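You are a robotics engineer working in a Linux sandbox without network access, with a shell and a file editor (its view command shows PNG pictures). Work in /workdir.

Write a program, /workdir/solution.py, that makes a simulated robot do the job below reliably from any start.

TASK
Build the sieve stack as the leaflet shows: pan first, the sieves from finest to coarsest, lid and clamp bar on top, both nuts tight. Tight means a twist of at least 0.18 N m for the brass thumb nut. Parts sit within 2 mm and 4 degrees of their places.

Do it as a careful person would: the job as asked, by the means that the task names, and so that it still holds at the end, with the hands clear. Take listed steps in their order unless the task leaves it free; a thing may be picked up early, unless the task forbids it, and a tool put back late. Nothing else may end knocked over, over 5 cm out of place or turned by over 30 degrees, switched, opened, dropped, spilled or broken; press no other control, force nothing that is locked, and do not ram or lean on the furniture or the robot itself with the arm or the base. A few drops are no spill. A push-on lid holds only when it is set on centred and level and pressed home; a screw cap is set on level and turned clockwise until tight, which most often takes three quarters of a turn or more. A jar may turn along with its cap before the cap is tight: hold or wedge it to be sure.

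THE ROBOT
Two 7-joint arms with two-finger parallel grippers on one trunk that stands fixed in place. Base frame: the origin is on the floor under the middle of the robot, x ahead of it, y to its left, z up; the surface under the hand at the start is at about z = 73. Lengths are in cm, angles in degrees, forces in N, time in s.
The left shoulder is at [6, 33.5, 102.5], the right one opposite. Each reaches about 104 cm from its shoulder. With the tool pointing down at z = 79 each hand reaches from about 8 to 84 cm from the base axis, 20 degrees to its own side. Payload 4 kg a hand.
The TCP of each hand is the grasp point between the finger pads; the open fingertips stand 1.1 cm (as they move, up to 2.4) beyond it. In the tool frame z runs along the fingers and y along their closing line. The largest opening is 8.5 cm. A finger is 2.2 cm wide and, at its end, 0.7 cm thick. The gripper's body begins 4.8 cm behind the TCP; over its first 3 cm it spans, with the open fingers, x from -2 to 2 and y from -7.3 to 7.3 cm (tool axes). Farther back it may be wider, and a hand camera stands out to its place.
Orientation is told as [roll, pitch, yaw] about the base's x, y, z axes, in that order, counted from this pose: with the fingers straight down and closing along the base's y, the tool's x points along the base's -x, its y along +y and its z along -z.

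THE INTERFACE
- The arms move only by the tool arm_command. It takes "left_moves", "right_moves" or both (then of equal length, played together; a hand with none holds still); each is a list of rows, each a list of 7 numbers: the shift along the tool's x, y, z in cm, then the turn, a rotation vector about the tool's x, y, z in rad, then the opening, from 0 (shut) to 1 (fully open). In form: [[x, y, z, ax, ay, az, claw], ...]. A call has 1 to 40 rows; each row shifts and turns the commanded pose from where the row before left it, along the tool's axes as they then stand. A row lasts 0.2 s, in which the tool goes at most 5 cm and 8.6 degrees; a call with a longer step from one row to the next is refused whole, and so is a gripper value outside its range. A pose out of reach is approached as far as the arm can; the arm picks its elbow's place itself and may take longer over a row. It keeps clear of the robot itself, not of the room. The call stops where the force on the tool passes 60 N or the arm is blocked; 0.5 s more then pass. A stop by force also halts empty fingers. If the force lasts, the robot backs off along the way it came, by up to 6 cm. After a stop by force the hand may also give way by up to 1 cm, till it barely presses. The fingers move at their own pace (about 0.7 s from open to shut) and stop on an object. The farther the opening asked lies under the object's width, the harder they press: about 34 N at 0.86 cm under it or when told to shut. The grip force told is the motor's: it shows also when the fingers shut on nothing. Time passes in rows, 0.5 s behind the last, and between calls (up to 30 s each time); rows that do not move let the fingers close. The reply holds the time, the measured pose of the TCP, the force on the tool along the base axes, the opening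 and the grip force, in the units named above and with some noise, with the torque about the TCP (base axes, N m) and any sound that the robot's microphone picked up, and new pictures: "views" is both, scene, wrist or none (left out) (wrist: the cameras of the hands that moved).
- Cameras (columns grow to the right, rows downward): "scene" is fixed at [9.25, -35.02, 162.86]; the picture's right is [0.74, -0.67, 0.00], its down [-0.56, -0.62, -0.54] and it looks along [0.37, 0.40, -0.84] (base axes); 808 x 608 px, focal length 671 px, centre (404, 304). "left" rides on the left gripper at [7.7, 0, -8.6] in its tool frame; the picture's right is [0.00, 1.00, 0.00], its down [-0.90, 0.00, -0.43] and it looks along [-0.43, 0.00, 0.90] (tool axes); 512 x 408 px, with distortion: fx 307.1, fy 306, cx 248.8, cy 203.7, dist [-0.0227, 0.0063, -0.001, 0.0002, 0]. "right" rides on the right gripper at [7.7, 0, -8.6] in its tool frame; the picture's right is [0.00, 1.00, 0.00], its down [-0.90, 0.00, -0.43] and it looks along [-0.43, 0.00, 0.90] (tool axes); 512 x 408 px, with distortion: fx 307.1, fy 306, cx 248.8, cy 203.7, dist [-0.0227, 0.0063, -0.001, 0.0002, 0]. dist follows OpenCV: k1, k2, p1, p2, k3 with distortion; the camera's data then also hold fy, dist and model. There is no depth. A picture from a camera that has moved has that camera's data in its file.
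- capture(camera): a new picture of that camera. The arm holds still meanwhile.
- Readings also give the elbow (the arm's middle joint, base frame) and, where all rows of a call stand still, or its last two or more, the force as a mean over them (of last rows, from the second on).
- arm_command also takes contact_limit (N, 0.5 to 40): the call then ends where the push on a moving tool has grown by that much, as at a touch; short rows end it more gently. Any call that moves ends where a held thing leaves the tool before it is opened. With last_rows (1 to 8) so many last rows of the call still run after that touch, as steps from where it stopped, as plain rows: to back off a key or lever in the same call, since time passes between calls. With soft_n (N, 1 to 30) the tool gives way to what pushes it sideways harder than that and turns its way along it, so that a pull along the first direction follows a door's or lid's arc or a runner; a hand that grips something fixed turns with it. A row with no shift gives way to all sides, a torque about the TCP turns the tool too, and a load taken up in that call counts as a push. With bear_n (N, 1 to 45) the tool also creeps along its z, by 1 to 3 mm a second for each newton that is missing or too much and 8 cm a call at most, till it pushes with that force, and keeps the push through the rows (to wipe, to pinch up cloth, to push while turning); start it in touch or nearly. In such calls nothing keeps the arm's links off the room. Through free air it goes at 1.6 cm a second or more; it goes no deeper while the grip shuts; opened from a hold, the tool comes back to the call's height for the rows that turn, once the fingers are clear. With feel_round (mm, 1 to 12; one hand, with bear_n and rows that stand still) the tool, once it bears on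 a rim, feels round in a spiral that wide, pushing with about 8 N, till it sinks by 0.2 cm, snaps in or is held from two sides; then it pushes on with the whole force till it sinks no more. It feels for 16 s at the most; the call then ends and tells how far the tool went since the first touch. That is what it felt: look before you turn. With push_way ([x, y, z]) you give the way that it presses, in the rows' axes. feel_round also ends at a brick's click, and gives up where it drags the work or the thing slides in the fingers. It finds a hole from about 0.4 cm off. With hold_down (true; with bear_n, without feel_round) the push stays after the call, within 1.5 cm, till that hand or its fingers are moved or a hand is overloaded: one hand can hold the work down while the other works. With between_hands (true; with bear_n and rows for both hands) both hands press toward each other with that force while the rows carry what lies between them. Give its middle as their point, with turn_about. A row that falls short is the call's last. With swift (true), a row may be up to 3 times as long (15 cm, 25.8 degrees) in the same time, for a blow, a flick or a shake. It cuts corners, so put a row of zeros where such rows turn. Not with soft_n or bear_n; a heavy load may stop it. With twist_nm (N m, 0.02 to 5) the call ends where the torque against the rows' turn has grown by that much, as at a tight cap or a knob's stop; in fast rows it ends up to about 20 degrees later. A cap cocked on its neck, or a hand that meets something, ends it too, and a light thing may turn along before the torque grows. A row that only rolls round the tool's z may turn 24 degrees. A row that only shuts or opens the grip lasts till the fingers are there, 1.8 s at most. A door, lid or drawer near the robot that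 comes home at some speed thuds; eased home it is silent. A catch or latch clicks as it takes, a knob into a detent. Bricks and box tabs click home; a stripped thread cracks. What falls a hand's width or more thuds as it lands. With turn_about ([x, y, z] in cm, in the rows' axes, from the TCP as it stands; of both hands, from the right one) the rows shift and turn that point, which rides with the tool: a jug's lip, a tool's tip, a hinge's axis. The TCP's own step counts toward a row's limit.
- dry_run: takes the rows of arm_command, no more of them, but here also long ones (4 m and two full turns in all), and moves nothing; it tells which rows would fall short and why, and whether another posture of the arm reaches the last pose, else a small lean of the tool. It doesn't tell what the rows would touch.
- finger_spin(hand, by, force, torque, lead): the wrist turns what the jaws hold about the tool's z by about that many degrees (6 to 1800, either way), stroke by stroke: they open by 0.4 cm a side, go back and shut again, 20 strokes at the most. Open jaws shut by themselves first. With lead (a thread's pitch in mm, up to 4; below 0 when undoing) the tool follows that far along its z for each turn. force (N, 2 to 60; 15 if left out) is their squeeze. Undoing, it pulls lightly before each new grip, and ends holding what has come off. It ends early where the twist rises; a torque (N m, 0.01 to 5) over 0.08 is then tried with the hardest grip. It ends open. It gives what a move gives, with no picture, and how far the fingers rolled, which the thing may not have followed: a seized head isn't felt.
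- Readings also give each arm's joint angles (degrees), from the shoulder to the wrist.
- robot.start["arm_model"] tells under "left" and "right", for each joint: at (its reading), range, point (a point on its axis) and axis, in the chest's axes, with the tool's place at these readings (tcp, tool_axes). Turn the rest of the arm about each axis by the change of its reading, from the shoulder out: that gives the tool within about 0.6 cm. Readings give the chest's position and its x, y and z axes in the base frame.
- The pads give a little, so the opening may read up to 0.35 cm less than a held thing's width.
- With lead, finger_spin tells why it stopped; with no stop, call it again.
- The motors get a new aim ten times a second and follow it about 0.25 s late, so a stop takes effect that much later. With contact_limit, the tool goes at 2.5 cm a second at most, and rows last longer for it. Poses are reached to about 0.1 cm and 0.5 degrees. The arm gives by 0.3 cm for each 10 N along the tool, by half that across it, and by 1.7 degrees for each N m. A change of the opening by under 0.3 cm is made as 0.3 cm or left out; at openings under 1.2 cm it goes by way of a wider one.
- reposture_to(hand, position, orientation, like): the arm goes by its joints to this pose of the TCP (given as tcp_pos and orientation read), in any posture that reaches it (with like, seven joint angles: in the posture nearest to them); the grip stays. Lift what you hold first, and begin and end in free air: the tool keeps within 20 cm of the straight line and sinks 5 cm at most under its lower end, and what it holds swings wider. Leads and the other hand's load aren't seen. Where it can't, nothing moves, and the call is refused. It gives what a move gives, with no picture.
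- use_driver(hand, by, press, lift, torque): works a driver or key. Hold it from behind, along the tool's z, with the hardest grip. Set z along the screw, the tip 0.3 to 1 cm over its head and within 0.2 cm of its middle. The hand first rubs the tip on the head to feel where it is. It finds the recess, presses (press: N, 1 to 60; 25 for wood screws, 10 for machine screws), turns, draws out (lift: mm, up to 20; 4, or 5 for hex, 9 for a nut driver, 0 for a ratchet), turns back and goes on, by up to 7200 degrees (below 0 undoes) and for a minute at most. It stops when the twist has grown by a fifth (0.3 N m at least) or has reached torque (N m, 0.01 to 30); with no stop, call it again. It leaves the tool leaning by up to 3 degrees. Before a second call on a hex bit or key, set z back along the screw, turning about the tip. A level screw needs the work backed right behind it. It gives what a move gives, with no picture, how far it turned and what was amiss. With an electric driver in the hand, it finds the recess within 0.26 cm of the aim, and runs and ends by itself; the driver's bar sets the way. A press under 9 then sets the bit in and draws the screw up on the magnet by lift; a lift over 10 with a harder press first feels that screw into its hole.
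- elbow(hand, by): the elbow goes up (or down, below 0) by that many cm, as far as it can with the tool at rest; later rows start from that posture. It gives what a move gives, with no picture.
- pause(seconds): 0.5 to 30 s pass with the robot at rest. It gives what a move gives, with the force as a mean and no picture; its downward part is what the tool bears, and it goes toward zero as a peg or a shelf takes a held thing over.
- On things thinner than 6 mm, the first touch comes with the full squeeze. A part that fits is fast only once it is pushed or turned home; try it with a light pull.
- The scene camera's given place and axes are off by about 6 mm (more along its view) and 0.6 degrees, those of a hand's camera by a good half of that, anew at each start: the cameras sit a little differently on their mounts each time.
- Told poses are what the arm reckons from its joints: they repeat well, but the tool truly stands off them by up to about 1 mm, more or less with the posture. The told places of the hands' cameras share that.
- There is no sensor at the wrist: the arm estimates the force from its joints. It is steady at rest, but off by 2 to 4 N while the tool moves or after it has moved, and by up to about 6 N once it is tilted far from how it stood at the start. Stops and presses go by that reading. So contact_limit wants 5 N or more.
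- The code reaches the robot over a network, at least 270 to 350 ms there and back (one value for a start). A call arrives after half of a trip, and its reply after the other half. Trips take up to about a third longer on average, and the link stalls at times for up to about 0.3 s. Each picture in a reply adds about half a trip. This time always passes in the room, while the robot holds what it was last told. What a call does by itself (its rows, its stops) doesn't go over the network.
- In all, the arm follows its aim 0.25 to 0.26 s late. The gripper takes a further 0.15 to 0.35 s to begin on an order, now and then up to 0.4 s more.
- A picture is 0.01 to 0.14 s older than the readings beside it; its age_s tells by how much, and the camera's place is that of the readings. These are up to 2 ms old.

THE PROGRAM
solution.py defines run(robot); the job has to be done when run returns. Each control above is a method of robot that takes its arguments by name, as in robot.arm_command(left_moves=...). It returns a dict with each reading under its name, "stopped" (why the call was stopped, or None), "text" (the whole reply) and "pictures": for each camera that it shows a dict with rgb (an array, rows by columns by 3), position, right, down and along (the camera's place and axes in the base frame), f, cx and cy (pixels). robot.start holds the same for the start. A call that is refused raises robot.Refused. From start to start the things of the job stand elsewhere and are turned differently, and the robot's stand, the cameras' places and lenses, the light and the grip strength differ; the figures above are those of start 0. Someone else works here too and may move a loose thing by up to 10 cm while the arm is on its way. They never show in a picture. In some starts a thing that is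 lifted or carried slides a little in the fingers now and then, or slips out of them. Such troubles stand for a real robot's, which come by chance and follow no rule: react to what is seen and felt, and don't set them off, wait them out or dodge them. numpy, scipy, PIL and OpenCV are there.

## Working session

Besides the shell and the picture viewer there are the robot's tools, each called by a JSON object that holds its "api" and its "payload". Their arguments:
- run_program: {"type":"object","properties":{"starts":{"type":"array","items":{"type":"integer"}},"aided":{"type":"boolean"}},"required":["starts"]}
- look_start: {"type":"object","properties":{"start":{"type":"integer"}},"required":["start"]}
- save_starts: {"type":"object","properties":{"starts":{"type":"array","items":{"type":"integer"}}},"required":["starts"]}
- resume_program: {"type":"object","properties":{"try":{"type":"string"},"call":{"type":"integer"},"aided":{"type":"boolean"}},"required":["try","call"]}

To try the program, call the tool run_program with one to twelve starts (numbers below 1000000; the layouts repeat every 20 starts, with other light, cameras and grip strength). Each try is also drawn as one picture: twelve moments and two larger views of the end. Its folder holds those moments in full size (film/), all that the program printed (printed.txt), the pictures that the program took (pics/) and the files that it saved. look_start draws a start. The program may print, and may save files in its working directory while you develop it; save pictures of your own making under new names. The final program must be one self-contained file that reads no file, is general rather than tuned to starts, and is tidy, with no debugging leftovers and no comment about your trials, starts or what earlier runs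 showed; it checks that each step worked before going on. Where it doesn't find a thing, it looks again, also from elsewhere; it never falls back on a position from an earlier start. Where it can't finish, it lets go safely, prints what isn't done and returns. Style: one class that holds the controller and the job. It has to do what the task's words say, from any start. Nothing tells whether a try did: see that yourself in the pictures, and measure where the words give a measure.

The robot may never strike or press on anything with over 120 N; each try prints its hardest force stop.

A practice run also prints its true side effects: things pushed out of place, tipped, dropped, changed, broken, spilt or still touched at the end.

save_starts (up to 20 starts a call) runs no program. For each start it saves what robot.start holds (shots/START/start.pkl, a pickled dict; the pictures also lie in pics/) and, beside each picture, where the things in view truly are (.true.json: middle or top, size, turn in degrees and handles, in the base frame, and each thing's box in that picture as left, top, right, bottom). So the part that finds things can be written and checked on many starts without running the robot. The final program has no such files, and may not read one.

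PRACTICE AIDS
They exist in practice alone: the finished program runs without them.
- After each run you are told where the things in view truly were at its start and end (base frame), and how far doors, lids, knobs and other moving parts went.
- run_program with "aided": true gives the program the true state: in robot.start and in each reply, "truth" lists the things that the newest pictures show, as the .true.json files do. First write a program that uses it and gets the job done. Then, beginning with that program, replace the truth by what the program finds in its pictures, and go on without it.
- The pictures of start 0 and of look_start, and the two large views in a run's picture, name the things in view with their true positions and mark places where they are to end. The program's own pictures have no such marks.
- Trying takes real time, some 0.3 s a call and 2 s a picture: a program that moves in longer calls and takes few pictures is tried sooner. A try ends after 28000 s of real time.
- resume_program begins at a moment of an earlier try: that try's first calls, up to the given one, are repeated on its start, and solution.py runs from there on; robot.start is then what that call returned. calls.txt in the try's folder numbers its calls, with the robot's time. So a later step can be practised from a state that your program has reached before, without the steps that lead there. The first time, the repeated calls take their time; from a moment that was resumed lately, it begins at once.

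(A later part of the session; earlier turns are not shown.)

View /workdir/view/a.png

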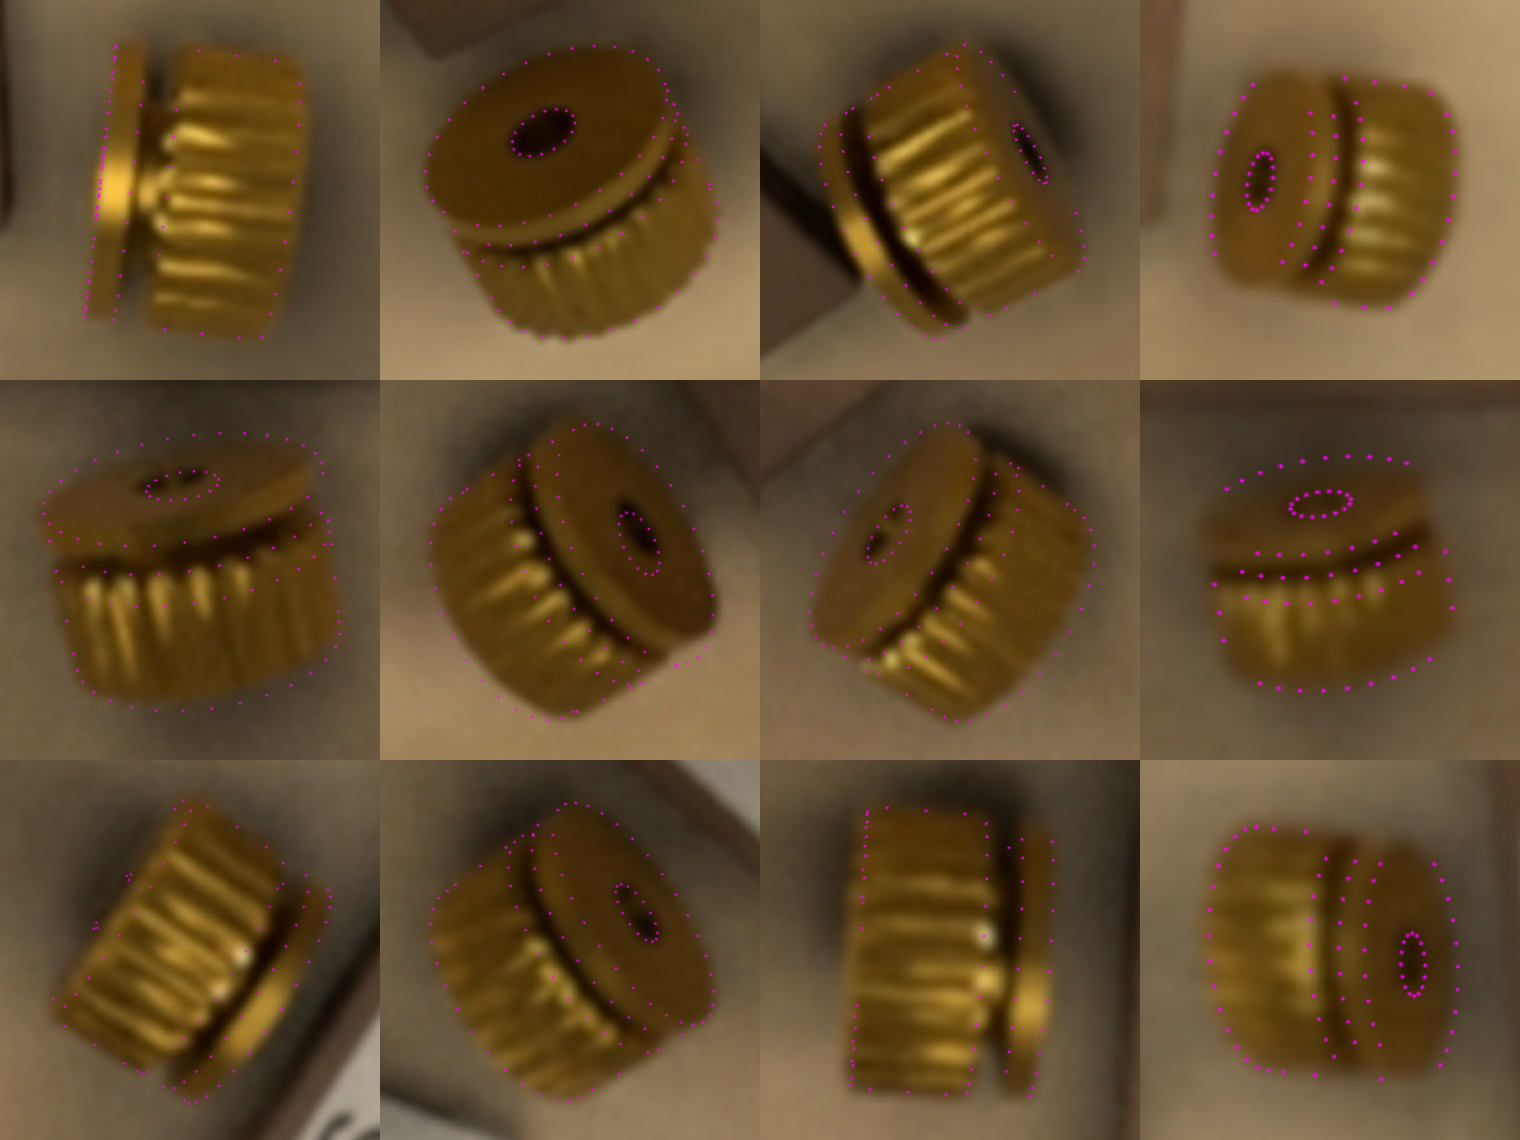

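```bash
cd /workdir && ls dev && wc -l dev/p*.py && cat dev/p0_head.py dev/p1_geom.py
```

```text
base.py
build.sh
cache
e1.py
e2.py
e3.py
e4.py
e5.py
e6.py
e7.py
err8.pkl
fake.py
geo.py
harness.py
p0_head.py
p1_geom.py
p2_track.py
p3_parts.py
p4_plan.py
p6_arm.py
t1.py
t10.py
t2.py
t3.py
t4.py
t5.py
t6.py
t7.py
t8.py
t9.py
util.py
   22 dev/p0_head.py
  197 dev/p1_geom.py
  149 dev/p2_track.py
  195 dev/p3_parts.py
  141 dev/p4_plan.py
  103 dev/p6_arm.py
  807 total
import functools
import itertools
import math
from types import SimpleNamespace

import cv2
import numpy as np
from scipy.spatial import cKDTree
from scipy.spatial.transform import Rotation

UP = np.array([0.0, 0.0, 1.0])
CAMERA_MOUNT = np.array([[0.0, -0.90259, -0.43050, 7.7],
                         [1.0, 0.0, 0.0, 0.0],
                         [0.0, -0.43050, 0.90259, -8.6],
                         [0.0, 0.0, 0.0, 1.0]])
FREE = np.array([2.0, 2.0, 2.0, 30.0, 30.0, 30.0])
LEVEL = np.array([2.0, 2.0, 2.0, 1e12, 1e12, 30.0])
RESTING = np.array([2.0, 2.0, 1e12, 1e12, 1e12, 30.0])
COARSE, FINE = (9, 7, 5, 3.5), (5, 3.5, 2.5, 2, 1.5, 1.5)
TABLE_Z = 73.0


# ---------------------------------------------------------------- poses

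def pose(rotation=None, place=(0.0, 0.0, 0.0)):
    """A 4 x 4 transform."""
    result = np.eye(4)
    if rotation is not None:
        result[:3, :3] = rotation
    result[:3, 3] = place
    return result


def shift(x=0.0, y=0.0, z=0.0):
    return pose(None, (x, y, z))


def turn(axis, degrees):
    """A turn about "x", "y", "z" or a unit vector."""
    vector = np.eye(3)["xyz".index(axis)] if isinstance(axis, str) else np.asarray(axis, float)
    return pose(cv2.Rodrigues(vector * math.radians(degrees))[0])


def inverse(transform):
    rotation = transform[:3, :3].T
    return pose(rotation, -rotation @ transform[:3, 3])


def carry(transform, points):
    return np.asarray(points, float) @ transform[:3, :3].T + transform[:3, 3]


def unit(vectors):
    vectors = np.asarray(vectors, float)
    return vectors / np.maximum(np.linalg.norm(vectors, axis=-1, keepdims=True), 1e-9)


def rotation_vector(rotation):
    return Rotation.from_matrix(rotation[:3, :3]).as_rotvec()


def angle_between(a, b):
    return math.degrees(math.acos(np.clip(unit(a) @ unit(b), -1.0, 1.0)))


def tilt(transform):
    return angle_between(transform[:3, 2], UP)


def align(source, target):
    """The shortest turn that takes one direction to another."""
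    axis = np.cross(source, target)
    if np.linalg.norm(axis) < 1e-9:
        axis = np.cross(source, np.eye(3)[np.argmin(np.abs(source))])
    return turn(unit(axis), angle_between(source, target))


def nudge(transform, step):
    """The transform shifted by step[:3] and turned by step[3:] about its own origin."""
    return pose(cv2.Rodrigues(np.asarray(step[3:], float))[0] @ transform[:3, :3],
                transform[:3, 3] + step[:3])


# ---------------------------------------------------------------- shapes

def cylinder(radius, low, high, x=0.0, y=0.0, bore=0.0):
    """An upright cylinder, or with a bore a tube."""
    return SimpleNamespace(radius=radius, bore=bore, low=np.array([x - radius, y - radius, low]),
                           high=np.array([x + radius, y + radius, high]))


def box(xs, ys, zs):
    low, high = np.sort([xs, ys, zs]).T
    return SimpleNamespace(radius=0.0, bore=0.0, low=low, high=high)


def circle(radius, z, x=0.0, y=0.0):
    """Points and tangents along a level circle."""
    angles = np.linspace(0, 2 * np.pi, int(np.clip(2 * np.pi * radius / 0.3, 16, 72)), endpoint=False)
    cos, sin, zero = np.cos(angles), np.sin(angles), np.zeros_like(angles)
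    return np.c_[x + radius * cos, y + radius * sin, z + zero, -sin, cos, zero]


def line(start, end):
    """Points and tangents along a straight edge."""
    start, end = np.asarray(start, float), np.asarray(end, float)
    count = max(2, int(np.linalg.norm(end - start) / 0.35))
    parts = (np.arange(count)[:, None] + 0.5) / count
    return np.c_[start + parts * (end - start), np.tile(unit(end - start), (count, 1))]


def rims(*profile, y=0.0):
    """Circles round an upright axis, each given as (radius, height)."""
    return [circle(radius, z, 0.0, y) for radius, z in profile]


def box_edges(solid, low_too=True):
    corners = np.array(list(itertools.product(*zip(solid.low, solid.high))))
    return [line(a, b) for a, b in itertools.combinations(corners, 2)
            if np.count_nonzero(a != b) == 1 and (low_too or min(a[2], b[2]) > solid.low[2])]


def skin(solids, spacing=1.4):
    """Points spread over the surfaces of the solids."""
    clouds = []
    for solid in solids:
        steps = [np.linspace(low, high, math.ceil((high - low) / spacing) + 1)
                 for low, high in zip(solid.low, solid.high)]
        if solid.radius:
            x, y = (solid.low[:2] + solid.high[:2]) / 2
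            clouds += [circle(solid.radius, z, x, y)[::3, :3] for z in steps[2]]
        else:
            grid = np.array(list(itertools.product(*steps)))
            clouds.append(grid[((grid == solid.low) | (grid == solid.high)).any(1)])
    return np.vstack(clouds)


def shape(solids, edges=(np.zeros((0, 6)),), **traits):
    """A rigid body: its solids, the edges that pictures show of it, and its bounds."""
    return SimpleNamespace(solids=solids, edges=np.vstack(edges),
                           low=np.min([solid.low for solid in solids], axis=0),
                           high=np.max([solid.high for solid in solids], axis=0), **traits)


def outline(body, eye):
    """The body's edges, with the sides of its cylinders as seen from a point in its frame."""
    edges = [body.edges]
    for solid in body.solids:
        middle = (solid.low[:2] + solid.high[:2]) / 2
        distance = np.linalg.norm(eye[:2] - middle)
        if solid.radius and distance > 1.2 * solid.radius and solid.high[2] - solid.low[2] > 1.0:
            toward, cos = (eye[:2] - middle) / distance, solid.radius / distance
            across = np.array([-toward[1], toward[0]]) * math.sqrt(1 - cos * cos)
            for side in (across, -across):
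                x, y = middle + solid.radius * (cos * toward + side)
                edges.append(line((x, y, solid.low[2]), (x, y, solid.high[2])))
    return np.vstack(edges)


def hidden(solids, eye, points, margin):
    """Which points the solids, grown by the margin, hide from the eye."""
    rays = eye - points
    rays[np.abs(rays) < 1e-9] = 1e-9
    result = np.zeros(len(points), bool)
    for solid in solids:
        near, far = (solid.low - margin - points) / rays, (solid.high + margin - points) / rays
        enter, leave = np.minimum(near, far).max(1), np.maximum(near, far).min(1)
        if solid.radius:
            offset = points[:, :2] - (solid.low[:2] + solid.high[:2]) / 2
            square = (rays[:, :2] ** 2).sum(1)
            closest = -(offset * rays[:, :2]).sum(1) / square
            half = closest ** 2 - ((offset ** 2).sum(1) - (solid.radius + margin) ** 2) / square
            root = np.where(half > 0, np.sqrt(np.abs(half)), -1.0)
            enter, leave = np.maximum(enter, closest - root), np.minimum(leave, closest + root)
        enter, leave = np.maximum(enter, 0.0), np.minimum(leave, 1.0)
        blocked = enter < leave
        if solid.bore:
            widest = np.maximum(*(((offset + end[:, None] * rays[:, :2]) ** 2).sum(1) for end in (enter, leave)))
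            blocked &= widest > (solid.bore - margin) ** 2
        result |= blocked
    return result


def gap_to(solids, points):
    """Each point's distance from the nearest solid; below zero inside one."""
    result = np.full(points.shape[:-1], np.inf)
    for solid in solids:
        offset = points - (solid.low + solid.high) / 2
        beyond = np.abs(offset) - (solid.high - solid.low) / 2
        if solid.radius:
            radius = np.hypot(offset[..., 0], offset[..., 1])
            radial = np.maximum(radius - solid.radius, solid.bore - radius if solid.bore else -np.inf)
            beyond = np.stack([radial, beyond[..., 2]], -1)
        outside = np.sqrt((np.maximum(beyond, 0.0) ** 2).sum(-1))
        result = np.minimum(result, outside + np.minimum(beyond.max(-1), 0.0))
    return result


def fingertip(width):
    """How far the fingertips stand beyond the TCP at an opening."""
    return math.sqrt(5.75 ** 2 - (width / 2 - 0.55) ** 2) - 3.3


def finger_solids(width):
    """The fingers and their links in the tool's frame."""
    tip, half = fingertip(width), width / 2
    solids = []
    for side in (1, -1):
        def span(inner, outer):
            return side * inner, side * outer
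        solids += [box((-1.1, 1.1), span(half, half + 0.7), (tip - 3.75, tip)),
                   box((-0.9, 0.9), span(half + 0.6, half + 1.35), (tip - 3.75, tip - 0.5)),
                   box((-1.4, 1.4), span(half, half + 1.8), (tip - 4.3, tip - 3.7)),
                   box((-1.6, 1.6), span(half, half + 3.2), (tip - 5.2, tip - 4.3)),
                   box((-2.0, 2.0), span(0.3 + half / 2, 4.4 + 0.75 * half), (tip - 6.8, tip - 5.2)),
                   box((-2.0, 2.0), span(0.0, 6.4 + 0.28 * half), (-9.4, tip - 6.8))]
    return solids + [box((-2.0, 2.0), (-3.0, 3.0), (-10.0, -4.8))]
```

```bash
cd /workdir && cat dev/p2_track.py dev/p3_parts.py
```

```text
# ---------------------------------------------------------------- fitting shapes to pictures

def make_view(picture, hand=None, width=0.0):
    """A picture with its camera; told is the camera's pose as the robot gives it."""
    axes = np.array([picture["right"], picture["down"], picture["along"]], float).T
    told = pose(Rotation.from_matrix(axes).as_matrix(), picture["position"])
    image = cv2.GaussianBlur(np.asarray(picture["rgb"], np.float32), (0, 0), 0.6)
    return SimpleNamespace(
        image=image, hand=hand, told=told, camera=told, fingers=finger_solids(width) if hand else [],
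        tool=told @ inverse(CAMERA_MOUNT), dist=np.asarray(picture.get("dist", np.zeros(5)), float),
        focal=np.array([picture["f"], picture.get("fy", picture["f"])], float),
        centre=np.array([picture["cx"], picture["cy"]], float))


def project(view, points):
    """Pixels and depths of points of the base frame."""
    local = carry(inverse(view.camera), points)
    depth = np.maximum(local[..., 2], 1e-3)
    x, y = np.clip(local[..., 0] / depth, -3, 3), np.clip(local[..., 1] / depth, -3, 3)
    k1, k2, p1, p2, k3 = view.dist
    r = x * x + y * y
    gain = 1 + r * (k1 + r * (k2 + r * k3))
    bent = np.stack([x * gain + 2 * p1 * x * y + p2 * (r + 2 * x * x),
                     y * gain + 2 * p2 * x * y + p1 * (r + 2 * y * y)], -1)
    return bent * view.focal + view.centre, local[..., 2]


def in_sight(view, points, others=(), margin=0.25):
    """Which points lie in the picture, hidden neither by the fingers nor by the other things."""
    pixels, depth = project(view, points)
    height, width = view.image.shape[:2]
    seen = (depth > 2) & (pixels > 3).all(1) & (pixels < (width - 4, height - 4)).all(1)
    for solids, place, grown in [(view.fingers, view.tool, margin)] + [(o.body.solids, o.pose, 0.1) for o in others]:
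        back = inverse(place)
        seen[seen] = ~hidden(solids, carry(back, view.camera[:3, 3]), carry(back, points[seen]), grown)
    return seen


def sample(image, pixels):
    """Colours at an array of pixels of any shape."""
    flat = pixels.reshape(len(pixels), -1, 2).astype(np.float32)
    colours = cv2.remap(image, flat, None, cv2.INTER_LINEAR, borderMode=cv2.BORDER_REPLICATE)
    return colours.reshape(pixels.shape[:-1] + image.shape[2:])


def visible_edges(view, body, place, others):
    """The edges of the body that the view shows, in the body's frame."""
    eye = carry(inverse(place), view.camera[:3, 3])
    edges = outline(body, eye)
    edges = edges[~hidden(body.solids, eye, edges[:, :3], -0.02)]
    edges = edges[in_sight(view, carry(place, edges[:, :3]), others)]
    if len(edges) < 2:
        return edges[:0]
    points, tangents = carry(place, edges[:, :3]), edges[:, 3:] @ place[:3, :3].T
    pixels = project(view, points)[0]
    along = project(view, points + 0.01 * tangents)[0] - pixels
    across = unit(along)[:, ::-1] * (1, -1)
    pairs = cKDTree(pixels).query_pairs(3.0, output_type="ndarray")
    apart = np.abs(((pixels[pairs[:, 0]] - pixels[pairs[:, 1]]) * across[pairs[:, 0]]).sum(1))
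    separate = np.linalg.norm(points[pairs[:, 0]] - points[pairs[:, 1]], axis=1) > 0.6
    keep = np.linalg.norm(along, axis=1) > 0.002 * view.focal[0] / np.linalg.norm(points - view.camera[:3, 3], axis=1)
    keep[pairs[separate & (apart > 0.4) & (apart < 1.8)].ravel()] = False
    return edges[keep]


def match_edges(view, points, tangents, reach):
    """For each edge point: the offset in pixels to the picture's edge, that edge's strength from
    0 to 1, and how many pixels the point goes that way for each cm along the base's axes."""
    pixels, depth = project(view, points)
    along = unit(project(view, points + 0.01 * tangents)[0] - pixels)
    across = along[:, ::-1] * (1, -1)
    steps = np.arange(-math.ceil(2 * reach) - 2, math.ceil(2 * reach) + 3) / 2
    grid = (pixels[:, None, None] + steps[:, None, None] * across[:, None, None]
            + np.array([-1.5, 0.0, 1.5])[:, None] * along[:, None, None])
    profile = sample(view.image, grid).mean(2)
    slope = np.linalg.norm(profile[:, 2:] - profile[:, :-2], axis=2)
    before, at, after = slope[:, :-2], slope[:, 1:-1], slope[:, 2:]
    contrast = at / (profile[:, 2:-2].mean(2) + 40.0)
    strength = np.where((at >= before) & (at > after), contrast ** 2 / (contrast ** 2 + 0.06 ** 2), 0.0)
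    best = np.argmax(strength * contrast ** 0.3 * np.exp(-1.5 * (steps[2:-2] / reach) ** 2), axis=1)
    pick = np.arange(len(points)), best
    bend = np.minimum(before[pick] - 2 * at[pick] + after[pick], -1e-6)
    offset = steps[2:-2][best] + 0.25 * np.clip((before[pick] - after[pick]) / bend, -1, 1)
    slant = (across * (pixels - view.centre)).sum(1)
    gradient = np.c_[across * view.focal, -slant] / depth[:, None] @ view.camera[:3, :3].T
    return offset, strength[pick], gradient


def edge_equations(view, edges, place, reach):
    """Weighted rows that ask for the step of the pose which lays the edges on the picture's."""
    points = carry(place, edges[:, :3])
    offset, strength, gradient = match_edges(view, points, edges[:, 3:] @ place[:3, :3].T, reach)
    rows = np.c_[gradient, np.cross(points - place[:3, 3], gradient)]
    return rows, offset, strength


def robust_solve(rows, offset, strength, scale, stiffness, pull=0.0):
    """Least squares that discounts offsets well over the scale; stiffness holds each unknown to pull."""
    step = np.zeros(rows.shape[1])
    for _ in range(3):
        weights = strength / (1 + ((offset - rows @ step) / scale) ** 2)
        step = np.linalg.solve(rows.T @ (rows * weights[:, None]) + np.diag(stiffness),
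                               rows.T @ (weights * offset) + stiffness * pull)
    return step


def fit(body, place, views, others=(), reaches=FINE, stiffness=FREE, prior=None):
    """The pose near the given one at which the body's edges match the views, and the share that do.
    The stiffness holds the pose to the prior, along the prior's axes; without one it only damps."""
    for index, reach in enumerate(reaches):
        if index % 2 == 0:
            shown = [(view, visible_edges(view, body, place, others)) for view in views]
            shown = [(view, edges) for view, edges in shown if len(edges) >= 8]
        if not shown:
            return place, 0.0
        parts = [edge_equations(view, edges, place, reach) for view, edges in shown]
        rows, offset, strength = (np.concatenate(column) for column in zip(*parts))
        anchor = place if prior is None else prior
        axes = np.kron(np.eye(2), anchor[:3, :3])
        pull = np.r_[anchor[:3, 3] - place[:3, 3], rotation_vector(anchor[:3, :3] @ place[:3, :3].T)]
        step = axes @ robust_solve(rows @ axes, offset, strength, 0.35 * reach, stiffness, pull @ axes)
        place = nudge(place, step)
    matched = strength * np.exp(-((offset - rows @ step) / 0.9) ** 2)
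    return place, float(matched.sum() / (len(matched) + 10))


def fit_mount(base, views):
    """The error of a hand camera's mount and the base's pose, from views of the base."""
    error, place = np.eye(4), base.pose
    stiffness = np.r_[LEVEL, [4.0] * 3, [1e4] * 3]
    for reach in (9, 7, 5, 4, 3, 2.5, 2, 1.5, 1.5):
        parts = []
        for view in views:
            view.camera = view.told @ error
            edges = visible_edges(view, base.body, place, ())
            if len(edges) >= 8:
                rows, offset, strength = edge_equations(view, edges, place, reach)
                about_camera = rows[:, 3:] + np.cross(place[:3, 3] - view.camera[:3, 3], rows[:, :3])
                axes = view.told[:3, :3]
                parts.append((np.c_[rows, -rows[:, :3] @ axes, -about_camera @ axes], offset, strength))
        if not parts:
            return np.eye(4), base.pose, 0.0
        rows, offset, strength = (np.concatenate(column) for column in zip(*parts))
        pull = np.r_[np.zeros(6), -error[:3, 3], -rotation_vector(error)]
        step = robust_solve(rows, offset, strength, 0.35 * reach, stiffness, pull)
        place, error = nudge(place, step[:6]), nudge(error, step[6:])
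    return error, place, float(np.mean(strength * np.exp(-((offset - rows @ step) / 0.9) ** 2)))


# ---------------------------------------------------------------- the things of the job

POST_Y, STUD_TOP = 6.4, 19.8
PLATE = box((-5.5, 5.5), (-8.5, 8.5), (0.0, 2.2))
BEAM = box((-1.3, 1.3), (-7.98, 7.98), (0.0, 1.17))
PLANK = box((-12.0, 12.0), (-36.0, 36.0), (-1.0, 0.0))

BASE = shape([PLATE] + [cylinder(radius, low, high, y=y) for y in (-POST_Y, POST_Y)
                        for radius, low, high in ((0.645, 2.2, 17.5), (0.39, 17.5, 19.7), (0.3, 19.7, STUD_TOP))],
             box_edges(PLATE, low_too=False) + rims((3.69, 2.2))
             + [rim for y in (-POST_Y, POST_Y) for rim in rims((0.645, 2.2), (0.645, 17.5), (0.3, STUD_TOP), y=y)])
BOARD = shape([PLANK], box_edges(PLANK, low_too=False))
TABLE = shape([box((-200.0, 200.0), (-200.0, 200.0), (-30.0, 0.0))])
LEAFLET = shape([box((-0.3, 6.0), (-21.5, 21.5), (0.0, 30.0))])

# The loose parts. leans: the ways they may lie, as (degrees, in how many directions). pinch: the point between
# the pads, which close along y; depth: how far beyond the TCP it is held; slants: how the tool may lean on it.
RING_SOLIDS = [cylinder(3.6, 0.0, 0.77), cylinder(3.96, 0.77, 3.4, bore=3.7), cylinder(3.7, 0.77, 0.96)]
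RING_RIMS = rims((3.96, 3.4), (3.7, 3.4), (3.96, 0.77), (3.7, 0.96), (3.6, 0.0))
RING_TRAITS = dict(leans=((0, 1), (13, 4)), pinch=(0.0, 3.8, 2.5), depth=1.7, width=0.43, opening=3.0,
                   slants=(0, 9, 18))
PAN = shape(RING_SOLIDS, RING_RIMS, **RING_TRAITS)
SIEVE = shape(RING_SOLIDS, RING_RIMS + rims((3.4, 0.96)), **RING_TRAITS)
LID = shape([cylinder(3.6, 0.0, 0.77), cylinder(3.93, 0.77, 1.1), cylinder(1.375, 1.1, 2.38)],
            rims((3.93, 1.1), (1.375, 1.1), (1.375, 2.38), (3.6, 0.0)),
            leans=((0, 1), (13, 4)), pinch=(0.0, 0.0, 2.0), depth=1.7, width=2.75, opening=5.5, slants=(0, 9, 18))
BAR = shape([BEAM], box_edges(BEAM) + [rim for y in (-POST_Y, POST_Y) for rim in rims((0.42, 1.17), (0.42, 0.0), y=y)],
            leans=((0, 1), (7, 4)), pinch=(0.0, 0.0, 0.9), depth=1.7, width=2.6, opening=5.0, slants=(0, 9, 18))
NUT = shape([cylinder(1.5, 0.0, 0.31), cylinder(1.1, 0.31, 0.67), cylinder(1.5, 0.67, 1.9), cylinder(1.2, 1.9, 2.0)],
            rims((1.5, 0.0), (1.5, 0.31), (1.5, 0.67), (1.5, 1.9), (0.39, 2.0), (0.39, 0.0)),
            leans=((0, 1), (26, 6), (90, 12), (180, 1)), pinch=(0.0, 0.0, 1.2), depth=1.6, width=3.0, opening=5.0,
            slants=(0, 15, 30, 45, 60))

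# Log ratios red/green and blue/green, counted from those of the wooden table.
COLOURS = {"wood": (0.02, 0.0), "grey": (-0.17, 0.25), "blue": (-0.67, 0.79), "green": (-0.82, -0.27),
           "red": (1.0, 0.1), "gold": (0.07, -0.75)}
GRID = 0.4
GRID_X, GRID_Y = np.meshgrid(np.arange(14.0, 100.0, GRID), np.arange(-70.0, 70.0, GRID), indexing="ij")


def thing(name, body, colour="grey", place=None):
    return SimpleNamespace(name=name, body=body, colour=colour, pose=place, views=[], done=False)


def middle(body, place):
    return carry(place, (body.low + body.high) / 2)


def lowest(body, place):
    return carry(place, body.edges[:, :3])[:, 2].min()


# ---------------------------------------------------------------- finding them

def log_ratios(colours):
    logs = np.log(colours + 6.0)
    return logs[..., [0, 2]] - logs[..., 1:2]


def colour_share(view, points, colour):
    """For each point, from 0 to 1, how surely the view shows that colour there."""
    ratios = log_ratios(sample(view.image, project(view, points)[0][None])[0]) - view.wood
    distances = {name: np.linalg.norm(ratios - centre, axis=1) for name, centre in COLOURS.items()}
    own = distances.pop(colour)
    return np.clip(0.5 + (np.min(list(distances.values()), axis=0) - own) / 0.15, 0.0, 1.0)


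def seen_cells(view, height, others=()):
    """The cells of the plan that the view shows at a height, and their points."""
    points = np.stack([GRID_X, GRID_Y, np.full_like(GRID_X, height)], -1).reshape(-1, 3)
    cells = np.flatnonzero(in_sight(view, points, others))
    cells = cells[::len(cells) // 32000 + 1]
    return cells, points[cells]


def wood_colour(views):
    """The colour that most of the table has in these views."""
    colours = []
    for view in views:
        points = seen_cells(view, TABLE_Z)[1]
        if len(points):
            colours.append(sample(view.image, project(view, points)[0][None])[0])
    ratios = log_ratios(np.vstack(colours))
    return np.median(ratios[ratios[:, 1] <= np.percentile(ratios[:, 1], 75)], axis=0)


def colour_plan(views, colour, height, others=()):
    """The table from above: how much of a colour the views show in each cell, and how well they see it."""
    total, weight = np.zeros(GRID_X.size), np.zeros(GRID_X.size)
    for view in views:
        cells, points = seen_cells(view, height, others)
        if len(cells):
            rays = view.camera[:3, 3] - points
            steepness = (rays[:, 2] / np.linalg.norm(rays, axis=1)) ** 4
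            total[cells] += steepness * colour_share(view, points, colour)
            weight[cells] += steepness
    return (total / np.maximum(weight, 1e-9)).reshape(GRID_X.shape), (weight > 0).reshape(GRID_X.shape) * 1.0


def stencil(body, yaw, behind):
    """The body's outline from above and a band round it, as masks on the plan's grid."""
    count = int((np.abs([body.low[:2], body.high[:2]]).max() + 5.0) / GRID)
    x, y = np.meshgrid(*[np.arange(-count, count + 1) * GRID] * 2, indexing="ij")
    points = carry(turn("z", -yaw), np.stack([x, y, np.full_like(x, 0.9)], -1))
    gap = gap_to(body.solids, points)
    return (gap < 0.1) * 1.0, ((gap > 0.7) & (gap < 2.2) & (behind | (points[..., 0] < 0))) * 1.0


def outline_peaks(plan, body, yaws, allowed, count, behind=True):
    """The places and turns at which the body's outline matches the plan best."""
    colour, seen = plan
    best, best_yaw = np.full(colour.shape, -1.0), np.zeros(colour.shape)
    for yaw in yaws:
        means = []
        for mask in stencil(body, yaw, behind):
            cover = cv2.filter2D(seen, -1, mask, borderType=cv2.BORDER_CONSTANT)
            found = cv2.filter2D(colour, -1, mask, borderType=cv2.BORDER_CONSTANT)
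            means.append(found / np.maximum(cover, 0.6 * mask.sum()))
        match = np.where(allowed, means[0] - means[1], -1.0)
        best_yaw[match > best] = yaw
        best = np.maximum(best, match)
    peaks = []
    while len(peaks) < count and best.max() > 0.15:
        cell = np.unravel_index(best.argmax(), best.shape)
        peaks.append((shift(GRID_X[cell], GRID_Y[cell]) @ turn("z", best_yaw[cell]), best[cell]))
        best[np.hypot(GRID_X - GRID_X[cell], GRID_Y - GRID_Y[cell]) < 3.5] = -1.0
    return peaks


def best_fit(body, guesses, views, others=(), stiffness=FREE, keep=3):
    """The best of the fits that begin at the guesses."""
    rough = sorted((fit(body, guess, views, others, COARSE, stiffness) for guess in guesses), key=lambda r: -r[1])
    return max((fit(body, place, views, others, FINE, stiffness) for place, _ in rough[:keep]), key=lambda r: r[1])


def find_base(views):
    """The base's pose, or None where the views do not show it."""
    plan = colour_plan(views, "grey", TABLE_Z + 3.0)
    peaks = outline_peaks(plan, BASE, range(-90, 90, 6), plan[1] > 0, 5)
    guesses = [shift(z=TABLE_Z + 1.0) @ place for place, _ in peaks]
    place, score = best_fit(BASE, guesses, views, stiffness=LEVEL) if guesses else (None, 0.0)
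    return place, score


def find_leaflet(views, base):
    """The pose of the leaflet that leans behind the base, or None where the views do not show it."""
    plan = colour_plan(views, "grey", TABLE_Z, [base])
    foot = shape([box((0.0, 3.0), (-21.0, 21.0), (0.0, 1.0))])
    peaks = outline_peaks(plan, foot, range(-32, 33, 2), GRID_X > base.pose[0, 3] + 12.0, 1, behind=False)
    return shift(z=TABLE_Z) @ peaks[0][0] @ turn("y", 27) if peaks and peaks[0][1] > 0.4 else None


def lying_guesses(body, spot, leans):
    """Poses in which the body may lie over a spot; leans lists (degrees, in how many directions)."""
    guesses = []
    for lean, count in leans:
        for heading in np.arange(count) * 360.0 / count:
            place = spot @ turn((math.cos(math.radians(heading)), math.sin(math.radians(heading)), 0.0), lean)
            place = place @ shift(*-middle(body, np.eye(4)))
            guesses.append(shift(z=TABLE_Z + (0.1 if lean % 90 else 0.7) - lowest(body, place)) @ place)
    return guesses


def shows_colour(part, place, views):
    """The share of the part that has its colour in the views."""
    centre = middle(part.body, np.eye(4))
    points = carry(place, centre + 0.88 * (part.body.edges[:, :3] - centre))
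    shares = [colour_share(view, points, part.colour)[in_sight(view, points)] for view in views]
    return np.concatenate(shares).sum() / (sum(map(len, shares)) + 5)


def views_of(place, views, count):
    """The views that show a place best."""
    showing = [view for view in views if in_sight(view, place[None, :3, 3] + UP)[0]]
    return sorted(showing, key=lambda view: np.linalg.norm(view.camera[:3, 3] - place[:3, 3]))[:count]


def find_part(part, views, others, allowed):
    """The part's pose and how well it matches, searched for over the allowed cells of the plan."""
    plan = colour_plan(views, part.colour, TABLE_Z + 0.7 + 0.6 * part.body.high[2], others[:1])
    for other in others:
        cells = np.stack([GRID_X, GRID_Y, np.full_like(GRID_X, middle(other.body, other.pose)[2])], -1)
        cells = carry(inverse(other.pose), cells)
        cells[..., 2] = 0.85
        allowed = allowed & (gap_to(other.body.solids, cells) > 0.7 * part.body.high[0])
    best = None, 0.0
    peaks = outline_peaks(plan, part.body, range(-90, 90, 6) if part.body is BAR else [0], allowed, 3)
    for spot, match in peaks:
        near = views_of(shift(z=TABLE_Z + 1.0) @ spot, views, 4)
        if match < 0.5 * peaks[0][1] or not near:
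            continue
        place, score = best_fit(part.body, lying_guesses(part.body, spot, part.body.leans), near, others)
        if score > best[1] and abs(lowest(part.body, place) - TABLE_Z - 0.5) < 1.2 and shows_colour(part, place, near) > 0.25:
            best = place, score
    return best
```

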